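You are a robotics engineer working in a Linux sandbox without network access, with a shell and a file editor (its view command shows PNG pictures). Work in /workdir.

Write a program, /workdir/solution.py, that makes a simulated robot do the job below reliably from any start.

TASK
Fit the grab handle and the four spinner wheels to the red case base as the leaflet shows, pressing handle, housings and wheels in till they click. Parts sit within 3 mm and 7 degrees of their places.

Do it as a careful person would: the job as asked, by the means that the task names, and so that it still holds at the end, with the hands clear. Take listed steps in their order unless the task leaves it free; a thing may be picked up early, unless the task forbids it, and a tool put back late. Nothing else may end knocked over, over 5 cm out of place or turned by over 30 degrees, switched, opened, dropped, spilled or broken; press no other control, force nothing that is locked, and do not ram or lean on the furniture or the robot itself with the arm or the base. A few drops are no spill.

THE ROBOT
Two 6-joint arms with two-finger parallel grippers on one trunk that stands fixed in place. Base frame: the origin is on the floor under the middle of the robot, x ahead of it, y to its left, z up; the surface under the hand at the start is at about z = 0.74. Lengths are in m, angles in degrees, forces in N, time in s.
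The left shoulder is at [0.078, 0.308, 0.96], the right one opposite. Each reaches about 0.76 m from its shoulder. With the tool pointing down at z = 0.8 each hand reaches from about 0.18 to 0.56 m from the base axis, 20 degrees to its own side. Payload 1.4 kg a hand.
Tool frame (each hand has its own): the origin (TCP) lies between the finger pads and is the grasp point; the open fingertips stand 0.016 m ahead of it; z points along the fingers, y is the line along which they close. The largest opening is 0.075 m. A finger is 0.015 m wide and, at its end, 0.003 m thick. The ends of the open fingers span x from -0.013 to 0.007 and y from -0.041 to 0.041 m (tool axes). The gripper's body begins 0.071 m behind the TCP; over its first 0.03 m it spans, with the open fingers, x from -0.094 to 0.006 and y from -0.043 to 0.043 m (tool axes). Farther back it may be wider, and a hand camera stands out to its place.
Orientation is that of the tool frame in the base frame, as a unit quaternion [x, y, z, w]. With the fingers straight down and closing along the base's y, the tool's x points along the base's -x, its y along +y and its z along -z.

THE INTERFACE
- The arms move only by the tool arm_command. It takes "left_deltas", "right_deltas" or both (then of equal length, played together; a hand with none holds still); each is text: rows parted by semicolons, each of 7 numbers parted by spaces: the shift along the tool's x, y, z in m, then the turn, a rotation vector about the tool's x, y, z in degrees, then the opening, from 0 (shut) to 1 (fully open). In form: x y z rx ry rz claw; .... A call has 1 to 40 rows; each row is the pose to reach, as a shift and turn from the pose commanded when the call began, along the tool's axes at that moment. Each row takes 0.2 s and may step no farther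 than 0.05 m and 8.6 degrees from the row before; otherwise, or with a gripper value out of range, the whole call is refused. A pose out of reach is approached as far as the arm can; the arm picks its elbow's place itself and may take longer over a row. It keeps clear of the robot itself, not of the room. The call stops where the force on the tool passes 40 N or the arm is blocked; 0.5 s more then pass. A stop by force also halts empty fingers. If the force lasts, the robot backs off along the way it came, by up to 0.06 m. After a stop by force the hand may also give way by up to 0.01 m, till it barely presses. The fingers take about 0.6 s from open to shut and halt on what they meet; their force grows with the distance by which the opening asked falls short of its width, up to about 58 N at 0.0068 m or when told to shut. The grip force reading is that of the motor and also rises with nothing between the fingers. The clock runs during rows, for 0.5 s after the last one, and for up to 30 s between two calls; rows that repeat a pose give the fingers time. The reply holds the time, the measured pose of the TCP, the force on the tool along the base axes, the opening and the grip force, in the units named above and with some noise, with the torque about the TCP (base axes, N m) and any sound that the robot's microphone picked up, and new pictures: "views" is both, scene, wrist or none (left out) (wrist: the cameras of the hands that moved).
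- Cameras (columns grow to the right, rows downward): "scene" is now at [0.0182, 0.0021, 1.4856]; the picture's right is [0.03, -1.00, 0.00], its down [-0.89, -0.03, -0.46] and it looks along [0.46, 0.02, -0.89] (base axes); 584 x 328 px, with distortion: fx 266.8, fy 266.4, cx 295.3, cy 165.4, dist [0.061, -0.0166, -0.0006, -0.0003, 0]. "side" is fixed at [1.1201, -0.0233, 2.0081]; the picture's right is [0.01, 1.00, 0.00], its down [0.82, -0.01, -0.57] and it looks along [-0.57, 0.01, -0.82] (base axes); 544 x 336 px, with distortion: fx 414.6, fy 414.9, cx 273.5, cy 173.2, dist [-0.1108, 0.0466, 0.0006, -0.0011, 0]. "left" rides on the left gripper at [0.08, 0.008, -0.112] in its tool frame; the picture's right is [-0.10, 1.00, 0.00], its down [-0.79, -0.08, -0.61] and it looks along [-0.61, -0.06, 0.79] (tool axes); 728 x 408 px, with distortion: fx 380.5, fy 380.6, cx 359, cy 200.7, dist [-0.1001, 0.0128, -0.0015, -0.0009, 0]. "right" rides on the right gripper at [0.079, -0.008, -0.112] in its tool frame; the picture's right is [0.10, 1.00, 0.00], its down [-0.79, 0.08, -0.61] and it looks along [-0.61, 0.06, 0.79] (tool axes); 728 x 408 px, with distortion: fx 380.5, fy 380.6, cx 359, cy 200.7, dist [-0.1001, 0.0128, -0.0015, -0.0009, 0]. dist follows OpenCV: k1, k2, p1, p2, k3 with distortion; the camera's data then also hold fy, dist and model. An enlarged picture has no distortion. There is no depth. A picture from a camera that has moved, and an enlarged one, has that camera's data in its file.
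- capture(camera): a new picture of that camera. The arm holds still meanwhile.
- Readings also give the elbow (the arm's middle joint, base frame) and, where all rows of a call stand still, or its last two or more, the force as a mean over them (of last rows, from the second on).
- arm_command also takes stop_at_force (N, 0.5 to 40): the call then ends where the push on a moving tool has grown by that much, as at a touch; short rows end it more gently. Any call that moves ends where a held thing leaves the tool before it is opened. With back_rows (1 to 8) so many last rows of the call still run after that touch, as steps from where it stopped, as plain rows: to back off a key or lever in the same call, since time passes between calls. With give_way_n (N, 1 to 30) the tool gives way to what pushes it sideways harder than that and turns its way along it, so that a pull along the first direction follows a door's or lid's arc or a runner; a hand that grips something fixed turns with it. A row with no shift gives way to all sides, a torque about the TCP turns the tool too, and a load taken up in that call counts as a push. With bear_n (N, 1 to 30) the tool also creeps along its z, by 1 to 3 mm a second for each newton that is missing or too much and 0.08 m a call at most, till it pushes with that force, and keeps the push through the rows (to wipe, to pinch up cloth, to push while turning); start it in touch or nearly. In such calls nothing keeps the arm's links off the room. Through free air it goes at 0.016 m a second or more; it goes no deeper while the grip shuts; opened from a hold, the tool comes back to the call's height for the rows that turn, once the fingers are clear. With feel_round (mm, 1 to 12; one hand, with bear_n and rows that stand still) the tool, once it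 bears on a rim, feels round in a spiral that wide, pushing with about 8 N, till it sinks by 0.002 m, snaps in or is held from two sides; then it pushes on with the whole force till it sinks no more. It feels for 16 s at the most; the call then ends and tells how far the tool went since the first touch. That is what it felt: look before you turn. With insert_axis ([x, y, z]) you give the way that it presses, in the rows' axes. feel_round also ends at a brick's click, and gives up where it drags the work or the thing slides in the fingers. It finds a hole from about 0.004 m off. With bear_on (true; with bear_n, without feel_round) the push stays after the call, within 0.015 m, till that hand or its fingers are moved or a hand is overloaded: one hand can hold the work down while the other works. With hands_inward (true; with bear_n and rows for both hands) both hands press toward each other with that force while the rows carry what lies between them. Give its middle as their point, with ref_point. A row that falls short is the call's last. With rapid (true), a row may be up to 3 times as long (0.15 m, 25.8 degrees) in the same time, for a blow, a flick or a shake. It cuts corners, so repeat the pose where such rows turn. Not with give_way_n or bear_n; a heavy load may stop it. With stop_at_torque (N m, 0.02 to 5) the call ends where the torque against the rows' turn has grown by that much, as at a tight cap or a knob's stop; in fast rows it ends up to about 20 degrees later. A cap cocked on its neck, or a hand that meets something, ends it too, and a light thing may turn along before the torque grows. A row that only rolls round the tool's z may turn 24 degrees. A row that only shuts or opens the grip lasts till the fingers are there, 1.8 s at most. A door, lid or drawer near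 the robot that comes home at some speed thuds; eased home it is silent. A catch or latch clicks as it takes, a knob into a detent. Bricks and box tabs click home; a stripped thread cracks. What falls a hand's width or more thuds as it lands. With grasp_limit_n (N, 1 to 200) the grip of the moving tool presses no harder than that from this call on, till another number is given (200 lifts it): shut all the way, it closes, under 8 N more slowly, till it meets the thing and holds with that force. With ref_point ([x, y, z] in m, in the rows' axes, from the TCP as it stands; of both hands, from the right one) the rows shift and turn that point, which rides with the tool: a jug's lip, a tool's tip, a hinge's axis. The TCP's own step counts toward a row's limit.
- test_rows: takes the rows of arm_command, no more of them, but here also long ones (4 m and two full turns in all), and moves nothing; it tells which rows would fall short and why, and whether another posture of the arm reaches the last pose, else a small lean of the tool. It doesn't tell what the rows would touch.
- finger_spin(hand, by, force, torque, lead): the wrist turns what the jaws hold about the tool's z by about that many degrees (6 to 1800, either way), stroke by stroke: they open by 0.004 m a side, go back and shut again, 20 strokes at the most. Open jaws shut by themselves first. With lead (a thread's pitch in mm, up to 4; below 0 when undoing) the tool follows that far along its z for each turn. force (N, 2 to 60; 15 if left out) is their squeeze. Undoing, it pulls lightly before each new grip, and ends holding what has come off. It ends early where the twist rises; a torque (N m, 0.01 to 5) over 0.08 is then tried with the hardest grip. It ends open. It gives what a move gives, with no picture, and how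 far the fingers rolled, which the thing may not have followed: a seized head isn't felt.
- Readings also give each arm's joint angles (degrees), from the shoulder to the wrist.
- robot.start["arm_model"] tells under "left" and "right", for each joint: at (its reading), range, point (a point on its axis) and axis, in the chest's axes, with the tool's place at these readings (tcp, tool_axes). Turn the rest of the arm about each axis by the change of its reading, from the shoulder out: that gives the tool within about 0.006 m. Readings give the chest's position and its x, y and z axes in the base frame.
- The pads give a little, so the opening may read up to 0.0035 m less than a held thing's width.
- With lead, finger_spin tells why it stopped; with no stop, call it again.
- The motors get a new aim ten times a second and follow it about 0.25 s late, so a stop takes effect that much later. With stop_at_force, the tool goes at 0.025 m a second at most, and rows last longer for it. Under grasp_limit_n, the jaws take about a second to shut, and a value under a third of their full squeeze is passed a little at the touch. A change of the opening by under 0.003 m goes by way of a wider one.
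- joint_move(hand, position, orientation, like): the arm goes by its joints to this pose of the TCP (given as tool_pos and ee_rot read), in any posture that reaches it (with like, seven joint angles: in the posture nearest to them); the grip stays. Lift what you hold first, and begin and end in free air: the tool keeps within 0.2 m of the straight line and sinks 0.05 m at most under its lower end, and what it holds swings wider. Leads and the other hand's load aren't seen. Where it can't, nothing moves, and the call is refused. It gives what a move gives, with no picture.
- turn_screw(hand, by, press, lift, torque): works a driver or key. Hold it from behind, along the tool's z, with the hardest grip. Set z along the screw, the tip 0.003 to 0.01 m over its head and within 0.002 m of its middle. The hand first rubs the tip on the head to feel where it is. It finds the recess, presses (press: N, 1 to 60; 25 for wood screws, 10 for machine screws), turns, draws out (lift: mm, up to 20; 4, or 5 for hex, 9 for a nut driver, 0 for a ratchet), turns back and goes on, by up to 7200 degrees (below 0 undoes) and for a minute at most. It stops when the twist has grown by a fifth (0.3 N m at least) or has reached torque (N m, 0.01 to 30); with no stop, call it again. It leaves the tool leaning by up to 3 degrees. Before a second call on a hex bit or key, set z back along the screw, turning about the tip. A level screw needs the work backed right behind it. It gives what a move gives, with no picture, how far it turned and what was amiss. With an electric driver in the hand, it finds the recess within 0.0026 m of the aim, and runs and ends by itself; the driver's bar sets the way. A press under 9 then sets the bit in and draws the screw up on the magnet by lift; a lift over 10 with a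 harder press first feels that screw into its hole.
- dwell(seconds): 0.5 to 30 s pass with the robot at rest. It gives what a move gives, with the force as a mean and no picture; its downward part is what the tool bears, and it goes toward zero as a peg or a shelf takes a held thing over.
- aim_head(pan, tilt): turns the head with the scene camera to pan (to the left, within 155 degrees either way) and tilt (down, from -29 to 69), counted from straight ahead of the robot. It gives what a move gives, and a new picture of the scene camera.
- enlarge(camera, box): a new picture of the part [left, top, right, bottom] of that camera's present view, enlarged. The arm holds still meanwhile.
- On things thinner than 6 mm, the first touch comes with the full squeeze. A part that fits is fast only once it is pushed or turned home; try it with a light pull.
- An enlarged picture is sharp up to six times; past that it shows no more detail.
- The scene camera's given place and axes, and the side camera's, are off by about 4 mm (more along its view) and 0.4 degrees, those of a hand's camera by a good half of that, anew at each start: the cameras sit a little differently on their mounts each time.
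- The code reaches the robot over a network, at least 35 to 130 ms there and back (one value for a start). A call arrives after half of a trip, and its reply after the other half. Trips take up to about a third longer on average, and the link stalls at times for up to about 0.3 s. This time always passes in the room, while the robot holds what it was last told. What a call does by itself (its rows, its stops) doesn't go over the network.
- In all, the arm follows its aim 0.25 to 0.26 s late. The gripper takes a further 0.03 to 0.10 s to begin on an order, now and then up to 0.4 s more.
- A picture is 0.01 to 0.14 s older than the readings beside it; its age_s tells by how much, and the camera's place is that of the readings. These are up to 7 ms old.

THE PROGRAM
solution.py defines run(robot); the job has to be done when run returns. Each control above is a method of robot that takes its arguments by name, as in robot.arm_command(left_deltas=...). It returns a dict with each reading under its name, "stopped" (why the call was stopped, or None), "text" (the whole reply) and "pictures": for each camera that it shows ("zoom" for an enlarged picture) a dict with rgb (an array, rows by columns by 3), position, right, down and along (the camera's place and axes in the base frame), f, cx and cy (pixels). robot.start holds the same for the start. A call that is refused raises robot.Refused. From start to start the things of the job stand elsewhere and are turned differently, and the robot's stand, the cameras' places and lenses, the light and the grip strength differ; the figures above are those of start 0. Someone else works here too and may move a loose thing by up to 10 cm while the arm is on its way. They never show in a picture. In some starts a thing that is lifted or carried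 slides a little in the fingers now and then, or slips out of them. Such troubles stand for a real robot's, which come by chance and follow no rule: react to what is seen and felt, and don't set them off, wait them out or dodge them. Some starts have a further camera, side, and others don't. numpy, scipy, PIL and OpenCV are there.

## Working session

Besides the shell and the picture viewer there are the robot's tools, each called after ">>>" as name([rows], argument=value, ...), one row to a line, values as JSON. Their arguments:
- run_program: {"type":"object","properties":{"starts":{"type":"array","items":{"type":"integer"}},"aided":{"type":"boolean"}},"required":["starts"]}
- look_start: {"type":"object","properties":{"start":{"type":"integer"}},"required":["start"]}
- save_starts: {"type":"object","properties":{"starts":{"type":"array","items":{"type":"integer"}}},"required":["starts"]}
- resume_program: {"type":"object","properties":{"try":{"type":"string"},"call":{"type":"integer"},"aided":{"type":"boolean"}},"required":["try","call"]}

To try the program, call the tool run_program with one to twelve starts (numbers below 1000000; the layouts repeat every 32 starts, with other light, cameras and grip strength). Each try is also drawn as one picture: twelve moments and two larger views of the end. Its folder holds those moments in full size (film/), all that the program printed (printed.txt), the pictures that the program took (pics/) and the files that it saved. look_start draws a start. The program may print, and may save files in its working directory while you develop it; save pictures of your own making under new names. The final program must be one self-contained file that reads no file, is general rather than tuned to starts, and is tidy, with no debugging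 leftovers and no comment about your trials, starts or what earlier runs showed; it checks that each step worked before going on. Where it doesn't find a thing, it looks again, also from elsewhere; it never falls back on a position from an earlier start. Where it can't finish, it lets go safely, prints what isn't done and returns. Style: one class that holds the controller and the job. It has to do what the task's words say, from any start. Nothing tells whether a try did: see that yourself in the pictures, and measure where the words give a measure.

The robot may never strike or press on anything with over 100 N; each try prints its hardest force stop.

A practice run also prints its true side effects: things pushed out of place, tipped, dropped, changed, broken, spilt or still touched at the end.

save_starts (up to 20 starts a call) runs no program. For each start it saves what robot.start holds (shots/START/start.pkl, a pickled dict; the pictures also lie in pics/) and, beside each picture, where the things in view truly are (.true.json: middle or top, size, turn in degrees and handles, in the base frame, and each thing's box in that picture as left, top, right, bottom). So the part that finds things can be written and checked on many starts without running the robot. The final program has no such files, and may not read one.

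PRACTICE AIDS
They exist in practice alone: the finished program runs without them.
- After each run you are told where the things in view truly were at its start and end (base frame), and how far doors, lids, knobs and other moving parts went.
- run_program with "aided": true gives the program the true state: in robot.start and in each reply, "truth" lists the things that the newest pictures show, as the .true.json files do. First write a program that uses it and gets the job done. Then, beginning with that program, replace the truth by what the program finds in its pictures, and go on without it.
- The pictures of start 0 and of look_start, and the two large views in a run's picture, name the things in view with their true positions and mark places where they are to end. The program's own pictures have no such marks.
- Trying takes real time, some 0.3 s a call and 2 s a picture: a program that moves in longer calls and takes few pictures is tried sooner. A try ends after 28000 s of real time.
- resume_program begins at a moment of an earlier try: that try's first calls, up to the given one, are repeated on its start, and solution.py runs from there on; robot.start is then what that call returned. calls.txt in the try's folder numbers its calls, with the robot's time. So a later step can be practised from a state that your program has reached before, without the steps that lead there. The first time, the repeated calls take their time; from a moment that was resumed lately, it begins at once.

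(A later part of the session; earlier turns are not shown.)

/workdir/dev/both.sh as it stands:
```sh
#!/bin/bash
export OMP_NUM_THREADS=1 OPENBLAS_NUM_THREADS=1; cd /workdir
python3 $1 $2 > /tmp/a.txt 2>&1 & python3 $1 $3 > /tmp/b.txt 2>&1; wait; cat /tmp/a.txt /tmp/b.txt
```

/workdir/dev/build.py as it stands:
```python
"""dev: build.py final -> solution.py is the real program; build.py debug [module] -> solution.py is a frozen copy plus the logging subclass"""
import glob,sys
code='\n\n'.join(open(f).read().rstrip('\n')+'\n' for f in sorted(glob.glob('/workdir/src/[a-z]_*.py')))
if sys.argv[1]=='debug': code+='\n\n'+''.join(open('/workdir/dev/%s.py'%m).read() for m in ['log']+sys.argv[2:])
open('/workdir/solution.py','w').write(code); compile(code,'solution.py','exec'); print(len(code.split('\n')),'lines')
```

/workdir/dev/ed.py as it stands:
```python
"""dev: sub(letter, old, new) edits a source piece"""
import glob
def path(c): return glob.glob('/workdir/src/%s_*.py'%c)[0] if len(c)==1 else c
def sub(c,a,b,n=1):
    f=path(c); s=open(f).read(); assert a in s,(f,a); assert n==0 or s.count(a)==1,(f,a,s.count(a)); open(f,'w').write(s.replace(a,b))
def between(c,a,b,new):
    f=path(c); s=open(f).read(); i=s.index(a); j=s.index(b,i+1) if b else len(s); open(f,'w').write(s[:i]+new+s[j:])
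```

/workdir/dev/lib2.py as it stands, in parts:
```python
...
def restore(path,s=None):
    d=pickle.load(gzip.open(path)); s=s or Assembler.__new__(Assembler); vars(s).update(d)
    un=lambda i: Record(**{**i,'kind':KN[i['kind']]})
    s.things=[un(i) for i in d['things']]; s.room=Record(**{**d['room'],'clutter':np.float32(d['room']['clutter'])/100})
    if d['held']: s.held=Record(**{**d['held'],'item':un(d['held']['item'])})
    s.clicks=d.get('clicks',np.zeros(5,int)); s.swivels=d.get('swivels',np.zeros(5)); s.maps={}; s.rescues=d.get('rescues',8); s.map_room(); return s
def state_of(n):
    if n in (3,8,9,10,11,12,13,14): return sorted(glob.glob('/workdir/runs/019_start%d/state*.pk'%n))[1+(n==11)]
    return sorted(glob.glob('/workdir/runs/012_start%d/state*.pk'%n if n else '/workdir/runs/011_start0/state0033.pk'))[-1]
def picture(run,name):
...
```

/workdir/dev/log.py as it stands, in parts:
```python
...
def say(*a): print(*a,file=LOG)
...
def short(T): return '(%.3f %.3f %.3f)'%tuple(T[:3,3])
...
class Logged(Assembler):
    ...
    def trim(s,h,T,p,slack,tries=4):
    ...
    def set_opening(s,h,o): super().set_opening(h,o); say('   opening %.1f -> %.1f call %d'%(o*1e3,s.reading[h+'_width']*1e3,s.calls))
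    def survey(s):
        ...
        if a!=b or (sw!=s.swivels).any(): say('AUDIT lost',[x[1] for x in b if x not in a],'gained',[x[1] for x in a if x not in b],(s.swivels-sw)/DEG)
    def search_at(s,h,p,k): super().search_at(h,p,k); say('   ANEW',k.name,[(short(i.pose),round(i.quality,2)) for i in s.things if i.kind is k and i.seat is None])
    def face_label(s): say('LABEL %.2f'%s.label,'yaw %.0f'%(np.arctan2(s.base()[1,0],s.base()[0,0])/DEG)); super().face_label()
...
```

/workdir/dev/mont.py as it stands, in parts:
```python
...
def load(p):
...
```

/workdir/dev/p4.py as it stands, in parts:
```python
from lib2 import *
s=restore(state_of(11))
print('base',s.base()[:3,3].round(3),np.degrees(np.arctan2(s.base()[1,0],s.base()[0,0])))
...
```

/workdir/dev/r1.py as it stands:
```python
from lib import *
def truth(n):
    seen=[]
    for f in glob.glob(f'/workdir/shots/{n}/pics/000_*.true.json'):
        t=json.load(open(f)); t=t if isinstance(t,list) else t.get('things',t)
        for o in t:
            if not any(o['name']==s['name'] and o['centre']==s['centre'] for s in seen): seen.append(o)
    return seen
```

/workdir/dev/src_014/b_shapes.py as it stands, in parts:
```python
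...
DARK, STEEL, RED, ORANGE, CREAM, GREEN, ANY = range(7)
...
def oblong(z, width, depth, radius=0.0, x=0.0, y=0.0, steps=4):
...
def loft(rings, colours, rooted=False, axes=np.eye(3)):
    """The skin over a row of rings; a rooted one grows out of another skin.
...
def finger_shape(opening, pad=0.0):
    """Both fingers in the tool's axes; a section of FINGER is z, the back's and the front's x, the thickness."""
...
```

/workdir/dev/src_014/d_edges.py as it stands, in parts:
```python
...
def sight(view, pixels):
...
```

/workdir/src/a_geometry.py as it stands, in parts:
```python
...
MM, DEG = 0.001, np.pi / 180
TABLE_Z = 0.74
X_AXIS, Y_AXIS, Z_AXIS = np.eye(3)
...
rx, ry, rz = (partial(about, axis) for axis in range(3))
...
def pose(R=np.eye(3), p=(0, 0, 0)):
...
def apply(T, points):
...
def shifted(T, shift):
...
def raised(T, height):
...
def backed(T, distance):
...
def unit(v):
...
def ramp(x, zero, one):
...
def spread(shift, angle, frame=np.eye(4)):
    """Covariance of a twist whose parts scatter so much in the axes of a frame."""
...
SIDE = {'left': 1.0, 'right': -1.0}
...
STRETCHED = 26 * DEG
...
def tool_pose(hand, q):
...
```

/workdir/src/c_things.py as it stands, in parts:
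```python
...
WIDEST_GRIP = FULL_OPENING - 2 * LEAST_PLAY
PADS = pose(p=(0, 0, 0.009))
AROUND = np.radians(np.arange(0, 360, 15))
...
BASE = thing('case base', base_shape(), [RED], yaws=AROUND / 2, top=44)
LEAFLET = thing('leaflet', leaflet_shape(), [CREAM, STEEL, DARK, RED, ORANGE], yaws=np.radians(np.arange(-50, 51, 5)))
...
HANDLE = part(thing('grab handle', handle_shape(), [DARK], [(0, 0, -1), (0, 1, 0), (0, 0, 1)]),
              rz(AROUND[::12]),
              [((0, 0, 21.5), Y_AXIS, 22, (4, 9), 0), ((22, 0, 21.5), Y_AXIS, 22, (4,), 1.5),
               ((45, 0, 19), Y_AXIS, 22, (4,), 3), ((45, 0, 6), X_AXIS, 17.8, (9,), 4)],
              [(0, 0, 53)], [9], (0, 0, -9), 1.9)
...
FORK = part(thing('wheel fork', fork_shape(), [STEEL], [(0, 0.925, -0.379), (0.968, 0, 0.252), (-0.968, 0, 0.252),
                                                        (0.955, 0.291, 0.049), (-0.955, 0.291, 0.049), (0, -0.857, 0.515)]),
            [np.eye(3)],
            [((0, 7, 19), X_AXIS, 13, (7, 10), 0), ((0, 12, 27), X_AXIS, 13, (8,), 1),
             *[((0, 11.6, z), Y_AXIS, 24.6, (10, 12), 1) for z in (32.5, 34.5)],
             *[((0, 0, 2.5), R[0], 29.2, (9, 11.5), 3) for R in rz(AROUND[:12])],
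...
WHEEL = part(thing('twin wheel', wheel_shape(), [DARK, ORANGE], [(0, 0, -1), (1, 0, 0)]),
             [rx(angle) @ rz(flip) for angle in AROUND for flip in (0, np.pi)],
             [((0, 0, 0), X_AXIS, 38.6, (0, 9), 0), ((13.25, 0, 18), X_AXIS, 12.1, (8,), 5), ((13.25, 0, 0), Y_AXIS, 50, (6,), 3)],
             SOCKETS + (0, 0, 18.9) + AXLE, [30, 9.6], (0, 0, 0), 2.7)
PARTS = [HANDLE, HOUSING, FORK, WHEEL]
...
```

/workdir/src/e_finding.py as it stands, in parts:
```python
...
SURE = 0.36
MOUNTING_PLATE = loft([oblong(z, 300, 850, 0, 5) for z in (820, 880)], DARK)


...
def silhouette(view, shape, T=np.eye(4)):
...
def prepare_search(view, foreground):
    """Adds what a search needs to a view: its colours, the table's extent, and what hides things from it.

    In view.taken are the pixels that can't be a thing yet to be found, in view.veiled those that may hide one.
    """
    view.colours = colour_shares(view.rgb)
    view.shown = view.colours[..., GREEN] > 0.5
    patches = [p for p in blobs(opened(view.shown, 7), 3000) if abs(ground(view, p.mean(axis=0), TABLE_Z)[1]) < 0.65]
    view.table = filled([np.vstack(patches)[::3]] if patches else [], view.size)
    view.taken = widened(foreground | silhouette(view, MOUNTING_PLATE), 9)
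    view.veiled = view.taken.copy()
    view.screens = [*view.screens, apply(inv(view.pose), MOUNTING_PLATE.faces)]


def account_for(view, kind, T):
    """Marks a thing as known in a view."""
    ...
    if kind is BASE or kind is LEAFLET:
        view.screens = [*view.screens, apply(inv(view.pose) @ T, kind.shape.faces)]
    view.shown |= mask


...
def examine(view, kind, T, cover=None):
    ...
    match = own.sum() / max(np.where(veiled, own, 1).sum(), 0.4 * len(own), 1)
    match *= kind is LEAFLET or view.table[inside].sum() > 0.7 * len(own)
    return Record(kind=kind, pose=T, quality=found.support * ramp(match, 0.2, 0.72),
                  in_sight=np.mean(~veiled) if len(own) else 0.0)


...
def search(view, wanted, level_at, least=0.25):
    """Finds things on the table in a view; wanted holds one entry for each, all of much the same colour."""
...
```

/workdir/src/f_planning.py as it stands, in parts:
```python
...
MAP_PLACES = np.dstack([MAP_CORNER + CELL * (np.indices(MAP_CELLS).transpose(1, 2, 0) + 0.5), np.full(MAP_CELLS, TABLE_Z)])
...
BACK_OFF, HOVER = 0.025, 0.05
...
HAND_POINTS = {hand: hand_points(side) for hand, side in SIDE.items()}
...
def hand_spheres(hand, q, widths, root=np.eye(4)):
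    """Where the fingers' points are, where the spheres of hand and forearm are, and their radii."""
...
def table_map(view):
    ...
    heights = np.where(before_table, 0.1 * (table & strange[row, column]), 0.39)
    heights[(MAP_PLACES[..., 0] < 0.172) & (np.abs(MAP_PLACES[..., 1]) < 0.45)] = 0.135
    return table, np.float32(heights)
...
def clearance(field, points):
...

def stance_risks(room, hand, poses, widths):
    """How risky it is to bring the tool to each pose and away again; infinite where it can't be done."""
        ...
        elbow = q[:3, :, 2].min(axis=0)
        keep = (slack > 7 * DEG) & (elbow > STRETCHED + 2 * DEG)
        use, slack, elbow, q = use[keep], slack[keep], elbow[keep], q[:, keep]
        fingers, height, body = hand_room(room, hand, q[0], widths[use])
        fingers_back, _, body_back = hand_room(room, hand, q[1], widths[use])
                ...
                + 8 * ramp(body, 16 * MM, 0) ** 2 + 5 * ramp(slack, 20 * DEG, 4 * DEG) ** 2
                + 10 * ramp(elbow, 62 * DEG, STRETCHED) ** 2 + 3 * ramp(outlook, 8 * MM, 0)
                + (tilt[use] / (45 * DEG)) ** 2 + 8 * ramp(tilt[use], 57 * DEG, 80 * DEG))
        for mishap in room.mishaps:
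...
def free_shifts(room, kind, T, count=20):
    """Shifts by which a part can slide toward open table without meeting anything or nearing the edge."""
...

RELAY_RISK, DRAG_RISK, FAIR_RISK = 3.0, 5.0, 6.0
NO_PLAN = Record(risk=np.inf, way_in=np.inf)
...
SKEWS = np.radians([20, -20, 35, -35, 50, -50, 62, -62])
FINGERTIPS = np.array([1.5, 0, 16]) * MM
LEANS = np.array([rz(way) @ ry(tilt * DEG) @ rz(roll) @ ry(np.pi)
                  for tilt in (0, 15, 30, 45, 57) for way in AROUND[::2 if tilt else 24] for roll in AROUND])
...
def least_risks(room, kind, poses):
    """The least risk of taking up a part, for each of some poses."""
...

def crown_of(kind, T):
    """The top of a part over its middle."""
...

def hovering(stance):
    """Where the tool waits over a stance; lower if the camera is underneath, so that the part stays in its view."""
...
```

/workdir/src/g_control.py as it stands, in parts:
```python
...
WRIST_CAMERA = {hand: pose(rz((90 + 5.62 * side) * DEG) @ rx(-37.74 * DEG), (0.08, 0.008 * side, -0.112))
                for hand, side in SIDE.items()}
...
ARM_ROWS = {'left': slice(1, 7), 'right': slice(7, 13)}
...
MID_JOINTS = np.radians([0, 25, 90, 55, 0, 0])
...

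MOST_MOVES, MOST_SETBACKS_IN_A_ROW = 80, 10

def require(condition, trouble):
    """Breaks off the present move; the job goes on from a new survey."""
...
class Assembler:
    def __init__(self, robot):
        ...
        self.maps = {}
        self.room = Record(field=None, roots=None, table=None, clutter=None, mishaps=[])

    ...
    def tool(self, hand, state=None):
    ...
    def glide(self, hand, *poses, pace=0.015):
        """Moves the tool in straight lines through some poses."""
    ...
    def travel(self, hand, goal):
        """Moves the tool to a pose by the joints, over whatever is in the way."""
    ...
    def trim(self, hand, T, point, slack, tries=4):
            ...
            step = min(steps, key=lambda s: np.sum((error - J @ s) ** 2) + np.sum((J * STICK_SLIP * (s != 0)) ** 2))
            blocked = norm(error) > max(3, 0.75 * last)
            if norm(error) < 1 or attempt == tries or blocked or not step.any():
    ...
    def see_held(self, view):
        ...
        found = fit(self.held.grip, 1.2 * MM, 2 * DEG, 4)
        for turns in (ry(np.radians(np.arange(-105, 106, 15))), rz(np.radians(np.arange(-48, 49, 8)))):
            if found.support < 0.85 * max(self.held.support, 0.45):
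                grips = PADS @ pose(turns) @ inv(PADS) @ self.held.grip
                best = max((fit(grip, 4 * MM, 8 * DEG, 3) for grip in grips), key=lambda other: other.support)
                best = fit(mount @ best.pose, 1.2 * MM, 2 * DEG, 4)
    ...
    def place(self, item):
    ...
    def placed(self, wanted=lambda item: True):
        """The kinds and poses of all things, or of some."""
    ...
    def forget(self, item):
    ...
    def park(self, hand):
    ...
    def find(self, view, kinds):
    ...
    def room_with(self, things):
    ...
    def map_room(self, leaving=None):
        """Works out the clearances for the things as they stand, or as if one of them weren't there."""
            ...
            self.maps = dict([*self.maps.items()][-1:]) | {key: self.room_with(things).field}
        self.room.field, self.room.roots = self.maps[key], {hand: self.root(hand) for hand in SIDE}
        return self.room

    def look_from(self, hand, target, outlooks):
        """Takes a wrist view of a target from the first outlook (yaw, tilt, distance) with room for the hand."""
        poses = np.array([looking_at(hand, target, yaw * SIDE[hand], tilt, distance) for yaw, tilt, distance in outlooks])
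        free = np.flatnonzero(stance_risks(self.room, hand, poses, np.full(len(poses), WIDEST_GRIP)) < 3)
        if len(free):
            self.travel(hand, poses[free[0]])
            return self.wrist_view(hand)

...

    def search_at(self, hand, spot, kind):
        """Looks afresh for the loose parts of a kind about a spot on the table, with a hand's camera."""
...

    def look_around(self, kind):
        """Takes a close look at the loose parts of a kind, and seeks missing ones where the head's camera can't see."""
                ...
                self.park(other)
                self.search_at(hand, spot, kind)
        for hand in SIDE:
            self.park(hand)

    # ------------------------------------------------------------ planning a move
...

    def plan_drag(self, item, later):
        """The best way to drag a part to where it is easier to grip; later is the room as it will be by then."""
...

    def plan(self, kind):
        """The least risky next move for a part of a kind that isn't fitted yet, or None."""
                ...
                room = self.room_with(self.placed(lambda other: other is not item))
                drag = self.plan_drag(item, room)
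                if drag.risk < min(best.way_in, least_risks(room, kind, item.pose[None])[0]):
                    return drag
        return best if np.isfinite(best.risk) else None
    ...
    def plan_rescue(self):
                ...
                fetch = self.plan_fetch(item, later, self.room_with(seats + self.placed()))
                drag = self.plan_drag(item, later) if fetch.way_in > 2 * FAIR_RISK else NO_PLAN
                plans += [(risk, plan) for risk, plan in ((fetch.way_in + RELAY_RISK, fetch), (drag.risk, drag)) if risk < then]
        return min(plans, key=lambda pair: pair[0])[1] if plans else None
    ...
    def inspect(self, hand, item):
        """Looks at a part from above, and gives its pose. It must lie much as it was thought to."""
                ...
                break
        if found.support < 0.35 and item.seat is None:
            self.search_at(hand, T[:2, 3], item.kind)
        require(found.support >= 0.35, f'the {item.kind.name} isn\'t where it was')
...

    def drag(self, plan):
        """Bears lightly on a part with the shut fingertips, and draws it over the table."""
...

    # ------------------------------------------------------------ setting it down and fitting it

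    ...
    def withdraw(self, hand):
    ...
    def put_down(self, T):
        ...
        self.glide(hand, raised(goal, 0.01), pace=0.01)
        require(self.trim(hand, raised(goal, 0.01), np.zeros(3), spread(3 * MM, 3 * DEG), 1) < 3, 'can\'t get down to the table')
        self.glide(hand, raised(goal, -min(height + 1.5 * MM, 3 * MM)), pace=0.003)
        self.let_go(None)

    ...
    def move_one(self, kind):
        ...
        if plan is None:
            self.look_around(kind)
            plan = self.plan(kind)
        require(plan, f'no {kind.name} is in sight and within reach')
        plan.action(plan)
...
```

```bash
cd /workdir; cp -r src dev/src_023; PYTHONPATH=dev python3 - <<'EOF'
from ed import *
# mount
sub('f',"heights[(MAP_PLACES[..., 0] < 0.172) & (np.abs(MAP_PLACES[..., 1]) < 0.45)] = 0.135","heights[(MAP_PLACES[..., 0] < 0.175) & (np.abs(MAP_PLACES[..., 1]) < 0.45)] = 0.162")
# push
sub('f',"RELAY_RISK, DRAG_RISK, FAIR_RISK = 3.0, 5.0, 6.0","RELAY_RISK, PUSH_RISK, FAIR_RISK = 3.0, 5.0, 6.0")
sub('f',"FINGERTIPS = np.array([1.5, 0, 16]) * MM","FINGERTIPS, PUSH_OPENING = np.array([1.5, 0, 16]) * MM, 14 * MM")
between('f','def crown_of(','def hovering(','''def centre_of(kind, T):
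    return apply(T, kind.points.mean(axis=0))


def pushing_stances(kind, T, way):
    """Tool poses with the fingertips just over the table and just behind a part that is to be pushed along a way."""
    points, rows = apply(T, kind.points), HAND_POINTS['left'][0]
    fingers = apply(pose(LEANS), rows[:, :3] + PUSH_OPENING / 2 * rows[:, 4:] * Y_AXIS - FINGERTIPS)
    height = points[:, 2].min() + 4 * MM - fingers[..., 2].min(axis=1)
    front = np.where(fingers[..., 2] + height[:, None] < points[:, 2].max(), fingers @ way, 0).max(axis=1)
    behind = np.min((points - centre_of(kind, T)) @ way) - front - 6 * MM
    return pose(LEANS, centre_of(kind, T) * (1, 1, 0) + np.outer(behind, way) + np.outer(height, Z_AXIS) - LEANS @ FINGERTIPS)


''')
between('g','    def plan_drag(','    def plan(self, kind)','''    def plan_push(self, item, later):
        """The best way to push a part to where it is easier to grip; later is the room as it will be by then."""
        kind, best, widths = item.kind, NO_PLAN, np.full(len(LEANS), PUSH_OPENING)
        present, room = self.room_with(self.placed()), self.map_room(leaving=item)
        shifts = free_shifts(room, kind, item.pose)
        if not len(shifts):
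            return best
        onward = least_risks(later, kind, shifted(item.pose, shifts)) + 10 * norm(shifts, axis=1)
        onward += PUSH_RISK * (3 if kind is HANDLE or kind is WHEEL else 1)
        for k, hand in product(np.argsort(onward), SIDE):
            if onward[k] < best.risk:
                stances = pushing_stances(kind, item.pose, unit(shifts[k]))
                risks = stance_risks(present, hand, stances, widths)
                for share in np.linspace(0.25, 1, 4):
                    use = risks + onward[k] < best.risk
                    risks[use] = np.maximum(risks[use], stance_risks(room, hand, shifted(stances[use], share * shifts[k]), widths[use]))
                risks += onward[k] + 3 * np.abs(stances[:, :3, 1] @ unit(shifts[k]))
                if risks.min() < best.risk:
                    best = Record(action=self.push, item=item, hand=hand, stance=stances[risks.argmin()], shift=shifts[k],
                                  risk=risks.min())
        return best

''')
sub('g','''                drag = self.plan_drag(item, room)
                if drag.risk < min(best.way_in, least_risks(room, kind, item.pose[None])[0]):
                    return drag''','''                push = self.plan_push(item, room)
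                if push.risk < min(best.way_in, least_risks(room, kind, item.pose[None])[0]):
                    return push''')
sub('g',"drag = self.plan_drag(item, later) if","push = self.plan_push(item, later) if")
sub('g',"(drag.risk, drag))","(push.risk, push))")
between('g','    def drag(self, plan)','    # ------------------------------------------------------------ setting it down','''    def push(self, plan):
        """Sets the fingertips down behind a part and pushes it over the table."""
        hand, item, way, self.stance = plan.hand, plan.item, unit(plan.shift), plan.stance
        self.opening[hand] = 0.05
        self.travel(hand, hovering(shifted(plan.stance, 0.025 * way)))
        stance = shifted(plan.stance, centre_of(item.kind, self.inspect(hand, item)) - centre_of(item.kind, item.pose))
        self.set_opening(hand, PUSH_OPENING)
        self.glide(hand, raised(backed(stance, BACK_OFF), 0.02), backed(stance, BACK_OFF), stance, pace=0.008)
        require(self.trim(hand, stance, FINGERTIPS, spread(2 * MM, 4 * DEG), 2) < 3.5, f'can\\'t get behind the {item.kind.name}')
        end = shifted(stance, plan.shift + 10 * MM * way)
        self.glide(hand, end, pace=0.006)
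        self.glide(hand, shifted(end, -8 * MM * way))
        self.withdraw(hand)
        item.pose, item.quality = shifted(item.pose, plan.shift), 0.0
        self.room.mishaps.append(plan.stance)

''')
# false fits inside the base
sub('e',"    view.veiled = view.taken.copy()\n","    view.veiled, view.blocks = view.taken.copy(), []\n")
sub('e','''        view.screens = [*view.screens, apply(inv(view.pose) @ T, kind.shape.faces)]
    view.shown |= mask''','''        view.screens = [*view.screens, apply(inv(view.pose) @ T, kind.shape.faces)]
    view.shown |= mask
    view.blocks += [T] * (kind is BASE)''')
sub('e','''    match *= kind is LEAFLET or view.table[inside].sum() > 0.7 * len(own)
''','''    match *= kind is LEAFLET or view.table[inside].sum() > 0.7 * len(own)
    for base in view.blocks * (kind in PARTS):
        match *= np.mean(np.all(np.abs(apply(inv(base) @ T, kind.points[::20])) < (0.146, 0.091, 0.036), axis=1)) < 0.2
''')
# survey after looking around
sub('g','''            self.look_around(kind)
            plan = self.plan(kind)''','''            self.look_around(kind)
            self.survey()
            plan = self.plan(kind)''')
sub('g','''                self.search_at(hand, spot, kind)
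        for hand in SIDE:
            self.park(hand)
''','''                self.search_at(hand, spot, kind)
''')
# trim
sub('g',"blocked = norm(error) > max(3, 0.75 * last)","blocked = norm(error) > max(3, 0.75 * last) and last > 3")
# put_down
sub('g','''        require(self.trim(hand, raised(goal, 0.01), np.zeros(3), spread(3 * MM, 3 * DEG), 1) < 3, 'can\\'t get down to the table')
        self.glide(hand, raised(goal, -min(height + 1.5 * MM, 3 * MM)), pace=0.003)
''','''        miss = self.trim(hand, raised(goal, 0.01), np.zeros(3), spread(3 * MM, 3 * DEG), 1)
        require(miss < (3 if self.held.support else 7), 'can\\'t get down to the table')
        if miss < 3:
            self.glide(hand, raised(goal, -min(height + 1.5 * MM, 3 * MM)), pace=0.003)
''')
# held part: roll about its own axis
sub('g','''        for turns in (ry(np.radians(np.arange(-105, 106, 15))), rz(np.radians(np.arange(-48, 49, 8)))):
            if found.support < 0.85 * max(self.held.support, 0.45):
                grips = PADS @ pose(turns) @ inv(PADS) @ self.held.grip
''','''        swung, twisted = (PADS @ pose(turns) @ inv(PADS) @ self.held.grip for turns in (ry(SWINGS), rz(SWINGS / 2)))
        rolled = (swung[2:-2, None] @ pose(rz(AROUND[::2]))).reshape(-1, 4, 4)
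        for grips in (swung, twisted, rolled)[:2 + (self.held.item.kind is FORK)]:
            if found.support < 0.85 * max(self.held.support, 0.45):
''')
sub('g',"MOST_MOVES, MOST_SETBACKS_IN_A_ROW","SWINGS = np.radians(np.arange(-105, 106, 15))\nMOST_MOVES, MOST_SETBACKS_IN_A_ROW")
# look again: first in the view at hand, then from an outlook with a clear sight
between('g','    def search_at(self','    def look_around(','''    def search_in(self, view, spot, kind):
        """Looks afresh for the loose parts of a kind about a spot on the table; tells whether it found any."""
        prepare_search(view, silhouette(view, view.fingers, self.tool(view.hand)))
        for item in self.things:
            if item.kind is kind and item.seat is None and norm(item.pose[:2, 3] - spot) < 0.03:
                self.forget(item)
            else:
                account_for(view, item.kind, self.place(item))
        count = len(self.things)
        self.find(view, [kind])
        return len(self.things) > count

    def search_at(self, hand, spot, kind):
        outlooks = product((0, -40, 40, -80, 80), (0, -15, 15, 30), (0.3, 0.36))
        view = self.look_from(hand, np.r_[spot, TABLE_Z], outlooks)
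        if view:
            self.search_in(view, spot, kind)

''')
sub('g','''        if found.support < 0.35 and item.seat is None:
            self.search_at''','''        if found.support < 0.35 and item.seat is None and not self.search_in(view, T[:2, 3], item.kind):
            self.search_at''')
sub('g','''        free = np.flatnonzero(stance_risks(self.room, hand, poses, np.full(len(poses), WIDEST_GRIP)) < 3)
        if len(free):
            self.travel(hand, poses[free[0]])
''','''        free = stance_risks(self.room, hand, poses, np.full(len(poses), WIDEST_GRIP)) < 3
        sights = np.linspace(target, (poses @ WRIST_CAMERA[hand])[:, :3, 3], 40)[6:]
        if free.any():
            self.travel(hand, poses[np.argmax(free * (1 + (clearance(self.room.field, sights).min(axis=0) > 8 * MM)))])
''')
sub('g',"from the first outlook (yaw, tilt, distance) with room for the hand.","from the first outlook (yaw, tilt, distance) with room and a clear sight.")
sub('dev/log.py','s.drag','s.push'); sub('dev/p2.py','s.drag','s.push')
sub('dev/log.py',"def search_at(s,h,p,k): super().search_at(h,p,k); say('   ANEW',k.name,[(short(i.pose),round(i.quality,2)) for i in s.things if i.kind is k and i.seat is None])","def search_in(s,v,p,k): r=super().search_in(v,p,k); say('   ANEW',k.name,[(short(i.pose),round(i.quality,2)) for i in s.things if i.kind is k and i.seat is None]); return r")
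sub('dev/lib2.py',"s.maps={};","s.room.clutter[(MAP_PLACES[...,0]<0.175)&(np.abs(MAP_PLACES[...,1])<0.45)]=0.162; s.maps={};")
sub('dev/lib2.py',"def state_of(n):\n","def state_of(n):\n    if n==15: return '/workdir/runs/023_start15/state0079.pk'\n")
EOF
python3 dev/build.py debug; dev/both.sh dev/p2.py "11 0 3" "6 15 7"
```

```text
2085 lines
11 worst 11.5 67s RESC[0.21 0.25] fol w29 12/0 t16/15>tab; DRAGR[0.21 0.09] l [0.   0.19] r12 t15
0 worst 4.8 28s inplace 0
3 worst 99.0 46s RESC[ 0.19 -0.04] whr w12 3/0 t30/0>tab; STUCK swivel housing [([0.22, 0.09], 1)]; foFl w29 8/1 t30/29>tab
6 worst 6.7 46s DRAGR[0.68 0.13] l [0.   0.07] r29 t30; RESC[0.68 0.2 ] fol w29 4/1 t29/29>tab; inplace 0; inplace 3
15 worst 99.0 20s STUCK grab handle [([0.45, -0.37], 87)]
7 worst 17.3 66s DRAGR[0.24 0.13] l [ 0.03 -0.11] r13 t15; har w22 sk-35 17/1 t45/45
```

```bash
cd /workdir; python3 dev/brief.py 019 3 | cut -c1-900; sed -i 's/state_of(11)/state_of(int(sys.argv[1]))/; s/plan_drag/plan_push/' dev/p4.py; OMP_NUM_THREADS=1 python3 dev/p4.py 3; ls runs/019_start3/s0*.jpg | head -3
```

```text
019_start3 | Rhol r8 w54 >tab15 | Rwhr r4 w38 >tab0 | har r6 w22 >1 ok | hol r4 w54 >14 ok | hol r4 w54 >1 ok | hol r5 w54 >45 !!217 the base isn't where it was >45 ok | hol r4 w54 >30 ok | fol r6 w13 >hou30 | for r2 w13 >46 ok | fol r7 w13 >hou60 | for r0 w13 >15 ok | fol (0.55,0.29) r11 w13 >hou45 | fol r0 w13 >0 ok | fol (0.21,0.17) r27 w24 >tab15 !!548 can't get down to the table >tab15 | fol (0.30,0.32) r22 w10 >tab15 | for (0.24,-0.16) r13 w24 >hou61 | for r2 w24 >3 ok | whr r0 w38 >13 ok | whr r1 w38 >42 ok | whr r2 w38 >0 ok | whr r2 w38 >30 ok END clock 1095 real 1201 cpu 199 

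base [ 0.39 -0.01  0.74] 87.04928445361791
case base [ 0.39 -0.01  0.74] 87 1.0 False
leaflet [ 0.54 -0.06  0.74] 5 1.0 False
fork stand [0.44 0.26 0.74] 0 1.0 False
wheel stand [ 0.41 -0.29  0.74] 90 1.0 False
swivel housing [0.23 0.29 0.75] -41 1.0 False
swivel housing [0.32 0.31 0.75] -12 1.0 False
swivel housing [0.22 0.09 0.75] 83 1.0 False
swivel housing [0.59 0.36 0.75] -144 1.0 False
grab handle [ 0.24 -0.33  0.75] 165 1.0 False
twin wheel [ 0.31 -0.22  0.77] -101 1.0 False
twin wheel [ 0.41 -0.44  0.77] 13 1.0 False
twin wheel [ 0.19 -0.04  0.77] 77 1.0 False
twin wheel [ 0.59 -0.32  0.77] -118 0.99 False
wheel fork [0.21 0.17 0.76] -52 -0.25 False
wheel fork [0.43 0.36 0.75] 133 0.42 False
wheel fork [0.55 0.29 0.75] 5 0.37 False
wheel fork [0.27 0.42 0.75] 4 0.45 False
swivel housing [0.22 0.09] then inf
fetch inf inf 0 0
[[ 0.01 -0.03  0.  ]
 [ 0.02 -0.03  0.  ]
 [ 0.02 -0.02  0.  ]
 [ 0.02 -0.07  0.  ]
 [-0.   -0.03  0.  ]
 [ 0.03 -0.02  0.  ]
 [ 0.03 -0.01  0.  ]
 [ 0.03  0.01  0.  ]
 [ 0.03  0.    0.  ]
 [-0.   -0.07  0.  ]
 [-0.01 -0.03  0.  ]
 [ 0.03  0.01  0.  ]
 [ 0.04 -0.06  0.  ]
 [ 0.03 -0.11  0.  ]
 [-0.02 -0.03  0.  ]
 [-0.02 -0.07  0.  ]
 [ 0.02  0.02  0.  ]
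 [ 0.05  0.05  0.  ]]
[ inf  2.4  0.5  1.3  inf  0.3  0.5  0.2  1.   inf  inf  0.2 10.4  4.6  inf  inf  2.5  7.3]
drag inf 0 0
twin wheel [ 0.31 -0.22] then 0.0036016464230588835
twin wheel [ 0.19 -0.04] then 16.357061467023286
fetch 2.68468820112162 8.129132645566065 right 0
[[ 0.04 -0.14  0.  ]
 [ 0.04 -0.06  0.  ]
 [ 0.03  0.    0.  ]
 [ 0.05  0.05  0.  ]
 [ 0.03  0.01  0.  ]
 [ 0.03 -0.01  0.  ]
 [ 0.05 -0.05  0.  ]
 [ 0.03 -0.11  0.  ]
 [ 0.03  0.01  0.  ]
 [ 0.03 -0.02  0.  ]
 [ 0.06  0.03  0.  ]
 [ 0.05 -0.18  0.  ]
 [ 0.02  0.02  0.  ]
 [ 0.02 -0.02  0.  ]
 [ 0.06 -0.1   0.  ]
 [ 0.06 -0.22  0.  ]
 [ 0.08 -0.13  0.  ]
 [ 0.04  0.06  0.  ]
 [ 0.02 -0.07  0.  ]
 [ 0.06 -0.04  0.  ]]
[ 2.3  7.1  3.6  3.2  3.6  3.6 11.4 10.6  4.4  4.4  4.   0.4  5.5  5.7  5.   0.4  3.6  5.5  inf  9.8]
drag inf 0 0
runs/019_start3/s001.jpg
runs/019_start3/s008.jpg
runs/019_start3/s013.jpg
```

View /workdir/runs/019_start3/s001.jpg

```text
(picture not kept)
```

```bash
cd /workdir; cat > dev/a7.py <<'EOF'
from lib2 import *
import re
def boxd(P,x0=0.15,z1=0.88):
    d=np.stack([P[...,0]-x0,np.abs(P[...,1])-0.425,P[...,2]-z1],-1)
    return norm(np.maximum(d,0),axis=-1)+np.minimum(d.max(-1),0)
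res=[]
for run in sorted(glob.glob('/workdir/runs/019_*')+glob.glob('/workdir/runs/023_*')):
    log=open(run+'/log.txt').read(); ops=[]
    # opening during each approach
    for m in re.finditer(r'call (\d+) \w+ \[.*\n(?:.*\n){1,3}?   grip w\S+ open (\S+)',log): ops.append((int(m[1]),float(m[2])/1e3))
    st=sorted(glob.glob(run+'/state*.pk')); d=pickle.load(gzip.open(st[-1])); s=Assembler.__new__(Assembler); s.state=d['state']
    rows={int(l.split()[0]):l.split() for l in open(run+'/trace.txt')}
    for c,w in ops:
        row=rows.get(c+3)
        if not row: continue
        h='left' if row[1]=='l' else 'right'; a=np.radians(np.array(row[2:],float)).reshape(4,6); off,gain=s.state[ARM_ROWS[h]][:2]; out=[]; ds=[]
        for name,q,root in (('goal',a[0]+off+gain*(a[0]-MID_JOINTS),s.root(h)),('nom',a[2],np.eye(4)),('true',a[3]+off+gain*(a[3]-MID_JOINTS),s.root(h))):
            T=root@tool_pose(h,q); f,sp,r=hand_spheres(h,q[None],np.array([w]),root); P=np.vstack([f[0],sp[0]]); dd=boxd(P)-np.r_[np.zeros(len(f[0])),r]; i=dd.argmin(); ds.append(dd[i])
            out.append('%s %3.0f %s z%.3f'%(name,dd[i]*1e3,(apply(inv(T),P[i])*1e3).round().astype(int).tolist(),P[i,2]))
        short=norm(tool_pose(h,a[0])[:3,3]-tool_pose(h,a[3])[:3,3])*1e3
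        if ds[0]<0.032: res.append((ds[0],'%s %d %s w%.0f short %.0f %s'%(run[-10:],c+3,h[0],w*1e3,short,' | '.join(out))))
for _,l in sorted(res): print(l)
EOF
OMP_NUM_THREADS=1 python3 dev/a7.py
```

```text
23_start11 703 l w24 short 115 goal  -4 [74, 22, -106] z0.876 | nom   9 [104, 22, -106] z0.889 | true  12 [104, 22, -106] z0.892
23_start11 748 l w24 short 59 goal  -2 [104, 22, -106] z0.878 | nom  53 [7, 18, 16] z0.813 | true  53 [7, 18, 16] z0.815
019_start3 92 r w36 short 2 goal   1 [104, 6, -106] z0.881 | nom   3 [104, -22, -106] z0.883 | true  -0 [104, 6, -106] z0.880
023_start7 38 l w43 short 1 goal   1 [104, -6, -106] z0.881 | nom  -4 [104, 22, -106] z0.876 | true   1 [104, -6, -106] z0.881
19_start11 148 r w75 short 10 goal   7 [74, -22, -106] z0.886 | nom  12 [74, -22, -106] z0.892 | true  16 [74, -22, -106] z0.896
023_start0 726 r w53 short 3 goal   7 [104, -22, -106] z0.887 | nom   6 [104, -22, -106] z0.886 | true   6 [104, -22, -106] z0.886
19_start11 205 r w75 short 10 goal   7 [74, -22, -106] z0.887 | nom  13 [74, -22, -106] z0.893 | true  17 [74, -22, -106] z0.896
19_start11 110 r w75 short 10 goal   8 [74, 6, -106] z0.886 | nom   3 [74, -22, -106] z0.883 | true  17 [74, 6, -106] z0.894
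19_start11 91 r w64 short 63 goal   8 [74, -22, -106] z0.887 | nom   7 [11, -62, -58] z0.885 | true  25 [11, -62, -58] z0.883
19_start11 72 r w75 short 9 goal   9 [74, 6, -106] z0.886 | nom   3 [74, -22, -106] z0.883 | true  15 [74, 6, -106] z0.893
19_start11 129 r w64 short 63 goal   9 [74, -22, -106] z0.888 | nom   8 [11, -62, -58] z0.886 | true  25 [11, -62, -58] z0.884
19_start11 186 r w75 short 13 goal   9 [74, 6, -106] z0.886 | nom   7 [74, -22, -106] z0.887 | true  21 [74, 6, -106] z0.897
19_start11 167 r w64 short 62 goal   9 [74, -22, -106] z0.888 | nom   8 [11, -62, -58] z0.885 | true  25 [11, -62, -58] z0.883
19_start11 483 l w75 short 9 goal   9 [74, 22, -106] z0.886 | nom  16 [74, 22, -106] z0.895 | true  16 [74, 22, -106] z0.894
19_start11 433 l w60 short 16 goal  11 [89, 22, -106] z0.888 | nom  19 [11, 60, -58] z0.837 | true  22 [11, 60, -58] z0.836
23_start11 394 l w35 short 32 goal  11 [104, -6, -106] z0.883 | nom  20 [11, -48, -58] z0.851 | true  23 [11, -48, -58] z0.853
19_start11 608 l w60 short 11 goal  11 [89, 22, -106] z0.888 | nom  21 [11, 60, -58] z0.832 | true  22 [89, 22, -106] z0.900
19_start11 583 l w60 short 12 goal  12 [104, 22, -106] z0.892 | nom  19 [11, 60, -58] z0.832 | true  22 [11, 60, -58] z0.832
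19_start11 558 l w60 short 13 goal  12 [104, 22, -106] z0.892 | nom  20 [11, 60, -58] z0.834 | true  24 [11, 60, -58] z0.833
19_start11 408 l w60 short 17 goal  12 [104, 22, -106] z0.892 | nom  19 [11, 60, -58] z0.839 | true  22 [11, 60, -58] z0.838
23_start11 40 r w64 short 66 goal  12 [89, -22, -106] z0.892 | nom  11 [12, -52, -49] z0.884 | true  31 [11, -62, -58] z0.889
19_start11 533 l w60 short 7 goal  12 [89, -6, -106] z0.889 | nom  13 [89, -6, -106] z0.893 | true  18 [11, -60, -58] z0.829
19_start11 458 l w60 short 15 goal  12 [104, 22, -106] z0.892 | nom  19 [11, 60, -58] z0.836 | true  22 [11, 60, -58] z0.835
19_start11 383 l w64 short 13 goal  12 [89, -6, -106] z0.889 | nom  12 [11, -62, -58] z0.834 | true  16 [11, -62, -58] z0.835
23_start11 238 r w68 short 8 goal  12 [104, 6, -106] z0.891 | nom  -4 [89, 6, -106] z0.876 | true  19 [104, 6, -106] z0.899
23_start11 255 r w68 short 8 goal  13 [104, 6, -106] z0.891 | nom  -3 [89, 6, -106] z0.877 | true  20 [104, 6, -106] z0.899
19_start11 508 l w60 short 9 goal  13 [89, -6, -106] z0.889 | nom  14 [11, -60, -58] z0.830 | true  18 [11, -60, -58] z0.831
019_start3 40 l w68 short 4 goal  13 [104, -6, -106] z0.893 | nom  39 [104, -6, -106] z0.909 | true  17 [104, -6, -106] z0.897
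019_start3 66 r w53 short 1 goal  16 [74, -22, -106] z0.896 | nom  28 [89, -22, -106] z0.908 | true  16 [74, -22, -106] z0.896
23_start11 478 l w27 short 9 goal  20 [104, -6, -106] z0.884 | nom  14 [104, -6, -106] z0.889 | true  24 [104, -6, -106] z0.893
23_start11 147 l w68 short 2 goal  24 [11, 64, -58] z0.817 | nom  23 [11, 64, -58] z0.815 | true  22 [11, 64, -58] z0.816
019_start3 534 l w35 short 3 goal  24 [104, -6, -106] z0.887 | nom  55 [11, -47, -58] z0.827 | true  26 [104, -6, -106] z0.889
019_start3 132 l w68 short 3 goal  27 [104, -6, -106] z0.893 | nom  53 [104, -6, -106] z0.905 | true  25 [104, -6, -106] z0.892
019_start3 607 r w39 short 4 goal  31 [-91, 49, -58] z0.858 | nom  38 [-91, 49, -58] z0.864 | true  31 [11, 49, -58] z0.789
23_start11 187 l w68 short 2 goal  32 [104, 22, -106] z0.905 | nom  26 [104, 22, -106] z0.902 | true  32 [104, 22, -106] z0.906
```

```bash
cd /workdir; cat > dev/a7.py <<'EOF'
from lib2 import *
import re
def boxd(P,x0=0.15,z1=0.88):
    d=np.stack([P[...,0]-x0,np.abs(P[...,1])-0.425,P[...,2]-z1],-1)
    return norm(np.maximum(d,0),axis=-1)+np.minimum(d.max(-1),0)
def comps(h,T,w):
    g=np.linspace(-1,1,7); cube=np.array(list(product(g*.014,g*.014,-.015+g*.014)))
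    cam=apply(T@WRIST_CAMERA[h],cube)
    f=apply(T,finger_shape(w).faces.reshape(-1,3)); 
    A=finger_shape(w).edges; f=apply(T,np.linspace(A[:,:3],A[:,3:6],8).reshape(-1,3))
    rail=apply(T,np.array(list(product(np.linspace(-94,6,8),np.linspace(-43,43,8),(-71,-85,-101))))*MM)
    return 'cam %3.0f fing %3.0f rail %3.0f'%(boxd(cam).min()*1e3,boxd(f).min()*1e3,boxd(rail).min()*1e3),min(boxd(cam).min(),boxd(f).min(),boxd(rail).min())
res=[]
for run in sorted(glob.glob('/workdir/runs/019_*')+glob.glob('/workdir/runs/023_*')):
    log=open(run+'/log.txt').read(); ops=[]
    for m in re.finditer(r'call (\d+) \w+ \[.*\n(?:.*\n){1,3}?   grip w\S+ open (\S+)',log): ops.append((int(m[1]),float(m[2])/1e3))
    st=sorted(glob.glob(run+'/state*.pk')); d=pickle.load(gzip.open(st[-1])); s=Assembler.__new__(Assembler); s.state=d['state']
    rows={int(l.split()[0]):l.split() for l in open(run+'/trace.txt')}
    for c,w in ops:
        row=rows.get(c+3)
        if not row: continue
        h='left' if row[1]=='l' else 'right'; a=np.radians(np.array(row[2:],float)).reshape(4,6); off,gain=s.state[ARM_ROWS[h]][:2]; out=[]; ds=[]
        for name,q,root in (('aim',a[1],np.eye(4)),('nom',a[2],np.eye(4)),('true',a[3]+off+gain*(a[3]-MID_JOINTS),s.root(h))):
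            t,dd=comps(h,root@tool_pose(h,q),w); out.append(name+' '+t); ds.append(dd)
        short=norm(tool_pose(h,a[0])[:3,3]-tool_pose(h,a[3])[:3,3])*1e3
        if min(ds)<0.03: res.append((short,'%s %d %s w%.0f short %.0f %s'%(run[-10:],c+3,h[0],w*1e3,short,' | '.join(out))))
for _,l in sorted(res): print(l)
out=pickle.load(open('/workdir/runs/022_start0/out.pk','rb')); L=[]
for h,Ts,w,t in out:
    m=re.search(r'\(row (\d+): ([^;]*); short by ([\d.]+) m',t)
    if m and int(m[1])>2 and 'body' in m[2] and abs(Ts[0,1,3])<0.35:
        T=shifted(Ts[int(m[1])-2],(float(m[3]),0,0)); L.append(h[0]+' '+comps(h,T,0.075)[0])
print(' ; '.join(sorted(L)))
EOF
OMP_NUM_THREADS=1 python3 dev/a7.py
```

```text
023_start7 38 l w43 short 1 aim cam  -6 fing  70 rail  77 | nom cam  -3 fing  73 rail  80 | true cam   8 fing  80 rail  90
019_start3 66 r w53 short 1 aim cam  24 fing  33 rail  62 | nom cam  27 fing  37 rail  66 | true cam  19 fing  27 rail  51
23_start11 187 l w68 short 2 aim cam  27 fing  31 rail  73 | nom cam  28 fing  33 rail  74 | true cam  34 fing  36 rail  79
19_start11 342 l w68 short 2 aim cam  25 fing  30 rail  72 | nom cam  27 fing  33 rail  73 | true cam  33 fing  36 rail  79
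019_start3 92 r w36 short 2 aim cam   7 fing  79 rail  85 | nom cam   8 fing  80 rail  86 | true cam   1 fing  71 rail  77
23_start11 147 l w68 short 2 aim cam  80 fing  25 rail  41 | nom cam  81 fing  28 rail  42 | true cam  79 fing  27 rail  43
023_start0 726 r w53 short 3 aim cam   4 fing  73 rail  81 | nom cam   6 fing  75 rail  83 | true cam  11 fing  80 rail  88
023_start0 560 l w24 short 3 aim cam  24 fing 105 rail 106 | nom cam  27 fing 107 rail 108 | true cam  37 fing 116 rail 119
019_start3 40 l w68 short 4 aim cam  37 fing  67 rail  97 | nom cam  43 fing  71 rail 100 | true cam  16 fing  57 rail  80
19_start11 533 l w60 short 7 aim cam   2 fing  13 rail  26 | nom cam  12 fing  18 rail  31 | true cam  17 fing  22 rail  36
23_start11 238 r w68 short 8 aim cam -17 fing  13 rail  27 | nom cam  -6 fing  18 rail  32 | true cam  20 fing  41 rail  57
23_start11 255 r w68 short 8 aim cam -18 fing  14 rail  28 | nom cam  -5 fing  20 rail  34 | true cam  22 fing  42 rail  58
23_start11 478 l w27 short 9 aim cam  14 fing  35 rail  35 | nom cam  19 fing  37 rail  37 | true cam  29 fing  41 rail  41
19_start11 72 r w75 short 9 aim cam -10 fing  15 rail  28 | nom cam   3 fing  21 rail  33 | true cam  15 fing  33 rail  55
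19_start11 508 l w60 short 9 aim cam   2 fing  15 rail  28 | nom cam  14 fing  18 rail  31 | true cam  18 fing  22 rail  36
19_start11 483 l w75 short 9 aim cam   6 fing  19 rail  40 | nom cam  18 fing  24 rail  43 | true cam  17 fing  27 rail  48
19_start11 205 r w75 short 10 aim cam  -3 fing  15 rail  27 | nom cam  14 fing  21 rail  33 | true cam  19 fing  32 rail  54
19_start11 148 r w75 short 10 aim cam  -2 fing  14 rail  27 | nom cam  13 fing  20 rail  32 | true cam  18 fing  32 rail  53
19_start11 110 r w75 short 10 aim cam -10 fing  16 rail  29 | nom cam   3 fing  23 rail  35 | true cam  16 fing  35 rail  57
19_start11 608 l w60 short 11 aim cam   7 fing  21 rail  35 | nom cam  21 fing  25 rail  39 | true cam  20 fing  29 rail  43
19_start11 583 l w60 short 12 aim cam   7 fing  21 rail  35 | nom cam  21 fing  23 rail  37 | true cam  20 fing  27 rail  41
19_start11 186 r w75 short 13 aim cam -10 fing  16 rail  29 | nom cam   7 fing  25 rail  37 | true cam  20 fing  36 rail  59
19_start11 383 l w64 short 13 aim cam   2 fing  13 rail  27 | nom cam  18 fing  16 rail  31 | true cam  21 fing  20 rail  35
19_start11 558 l w60 short 13 aim cam   7 fing  20 rail  34 | nom cam  24 fing  25 rail  39 | true cam  23 fing  29 rail  42
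19_start11 458 l w60 short 15 aim cam   7 fing  21 rail  35 | nom cam  26 fing  24 rail  37 | true cam  25 fing  27 rail  41
19_start11 433 l w60 short 16 aim cam   7 fing  20 rail  34 | nom cam  27 fing  24 rail  37 | true cam  26 fing  27 rail  41
19_start11 408 l w60 short 17 aim cam   7 fing  21 rail  35 | nom cam  29 fing  24 rail  38 | true cam  28 fing  27 rail  41
23_start11 394 l w35 short 32 aim cam   6 fing  22 rail  26 | nom cam  29 fing  24 rail  28 | true cam  37 fing  28 rail  31
23_start11 748 l w24 short 59 aim cam  -9 fing  32 rail  36 | nom cam  61 fing  53 rail  64 | true cam  63 fing  53 rail  68
19_start11 167 r w64 short 62 aim cam   7 fing  -4 rail  11 | nom cam  78 fing  13 rail  31 | true cam  70 fing  31 rail  46
19_start11 129 r w64 short 63 aim cam  10 fing  -2 rail  12 | nom cam  78 fing  13 rail  31 | true cam  70 fing  30 rail  46
19_start11 91 r w64 short 63 aim cam  11 fing  -5 rail  10 | nom cam  78 fing  12 rail  30 | true cam  70 fing  30 rail  46
23_start11 40 r w64 short 66 aim cam   8 fing  -5 rail  10 | nom cam  82 fing  13 rail  33 | true cam  76 fing  36 rail  53
23_start11 703 l w24 short 115 aim cam -10 fing  37 rail  41 | nom cam  14 fing  90 rail  90 | true cam  17 fing  92 rail  93
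l cam   4 fing  86 rail  83 ; l cam   5 fing  98 rail  87 ; l cam   5 fing 106 rail  98 ; l cam   5 fing 115 rail 112 ; l cam  -1 fing  20 rail  38 ; l cam  -2 fing  10 rail  28 ; l cam  -2 fing -11 rail  19 ; l cam  11 fing   9 rail  31 ; l cam  20 fing  -0 rail  42 ; l cam  24 fing  12 rail  32 ; l cam  28 fing  13 rail  33 ; l cam  30 fing   5 rail  34 ; l cam  48 fing  14 rail  34 ; l cam  70 fing  14 rail  34 ; l cam  70 fing  14 rail  34 ; l cam  81 fing  17 rail  36 ; l cam -13 fing   9 rail  27 ; l cam -15 fing   8 rail  19 ; l cam 103 fing  22 rail  29 ; l cam 145 fing  30 rail  31 ; l cam 160 fing  35 rail  32 ; l cam 162 fing  36 rail  22 ; r cam  -1 fing  10 rail  30 ; r cam  -3 fing  66 rail  77 ; r cam  13 fing   7 rail  29 ; r cam  14 fing  13 rail  32 ; r cam  23 fing  12 rail  32 ; r cam  44 fing   8 rail  44 ; r cam  78 fing  17 rail  38 ; r cam -10 fing  10 rail  28 ; r cam -11 fing  33 rail  39 ; r cam -13 fing  10 rail  25 ; r cam -14 fing   8 rail  23 ; r cam -14 fing   9 rail  15 ; r cam -21 fing  14 rail  26 ; r cam 111 fing  23 rail  33 ; r cam 114 fing   5 rail  49 ; r cam 144 fing  30 rail  31 ; r cam 146 fing  24 rail  30 ; r cam 176 fing  36 rail  31
```

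```bash
cd /workdir; PYTHONPATH=dev python3 - <<'EOF'
from ed import *
sub('f',"heights[(MAP_PLACES[..., 0] < 0.175) & (np.abs(MAP_PLACES[..., 1]) < 0.45)] = 0.162","heights[np.all(np.abs(MAP_PLACES[..., :2]) < PLATE_CORNER[:2] + 10 * MM, axis=2)] = PLATE_CORNER[2] - TABLE_Z")
sub('e',"MOUNTING_PLATE = loft([oblong(z, 300, 850, 0, 5) for z in (820, 880)], DARK)","MOUNTING_PLATE = loft([oblong(z, 300, 850, 0, 5) for z in (820, 880)], DARK)\nPLATE_CORNER = MOUNTING_PLATE.hulls[0].max(axis=0)")
sub('f','''def stance_risks(room''','''def plate_gap(room, hand, q):
    """How far the robot takes the gripper's body to be from its mounting plate. It won't go nearer than 30 mm."""
    corners = apply(tool_pose(hand, q - room.offsets[hand]), np.array(list(product((-94, 6), (-43, 43), (-71, -101)))) * MM)
    return norm(np.maximum(np.abs(corners) - PLATE_CORNER, 0), axis=2).min(axis=1)


def stance_risks(room''')
sub('f','''        keep = (slack > 7 * DEG) & (elbow > STRETCHED + 2 * DEG)
        use, slack, elbow, q = use[keep], slack[keep], elbow[keep], q[:, keep]
''','''        gap = plate_gap(room, hand, q[0])
        keep = (slack > 7 * DEG) & (elbow > STRETCHED + 2 * DEG) & (gap > 30 * MM)
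        use, slack, elbow, gap, q = use[keep], slack[keep], elbow[keep], gap[keep], q[:, keep]
''')
sub('f',"+ 3 * ramp(outlook, 8 * MM, 0)\n","+ 3 * ramp(outlook, 8 * MM, 0) + 6 * ramp(gap, 38 * MM, 30 * MM)\n")
sub('g',"self.room.field, self.room.roots = self.maps[key], {hand: self.root(hand) for hand in SIDE}\n","self.room.field, self.room.roots = self.maps[key], {hand: self.root(hand) for hand in SIDE}\n        self.room.offsets = {hand: self.state[ARM_ROWS[hand]][0] for hand in SIDE}\n")
sub('g',"Record(field=None, roots=None, table=None","Record(field=None, roots=None, offsets=None, table=None")
sub('dev/lib2.py',"s.room.clutter[(MAP_PLACES[...,0]<0.175)&(np.abs(MAP_PLACES[...,1])<0.45)]=0.162;","c=s.room.clutter; c[(MAP_PLACES[...,0]<0.172)&(c<0.15)]=0; c[np.all(np.abs(MAP_PLACES[..., :2]) < PLATE_CORNER[:2] + 10 * MM, axis=2)]=0.14;")
EOF
python3 dev/build.py debug; dev/both.sh dev/p2.py "11 0 3" "6 7"
```

```text
2094 lines
11 worst 22.5 100s DRAGR[0.21 0.09] l [0.   0.07] r31 t30; hol w54 23/2 t16/15; DRAG[0.21 0.25] l [0.   0.19] r10 t15
0 worst 10.1 19s inplace 0; fol w13 0/10 t5/75
3 worst 5.8 41s RESC[ 0.19 -0.04] whr w38 3/0 t15/0>tab
6 worst 6.7 45s DRAGR[0.68 0.13] l [0.   0.07] r29 t30; RESC[0.68 0.2 ] fol w29 4/1 t29/29>tab; inplace 0; inplace 3
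7 worst 17.3 45s RESC[0.24 0.13] fol w29 6/0 t6/7>tab; har w22 sk-35 17/1 t45/45; inplace 0
```

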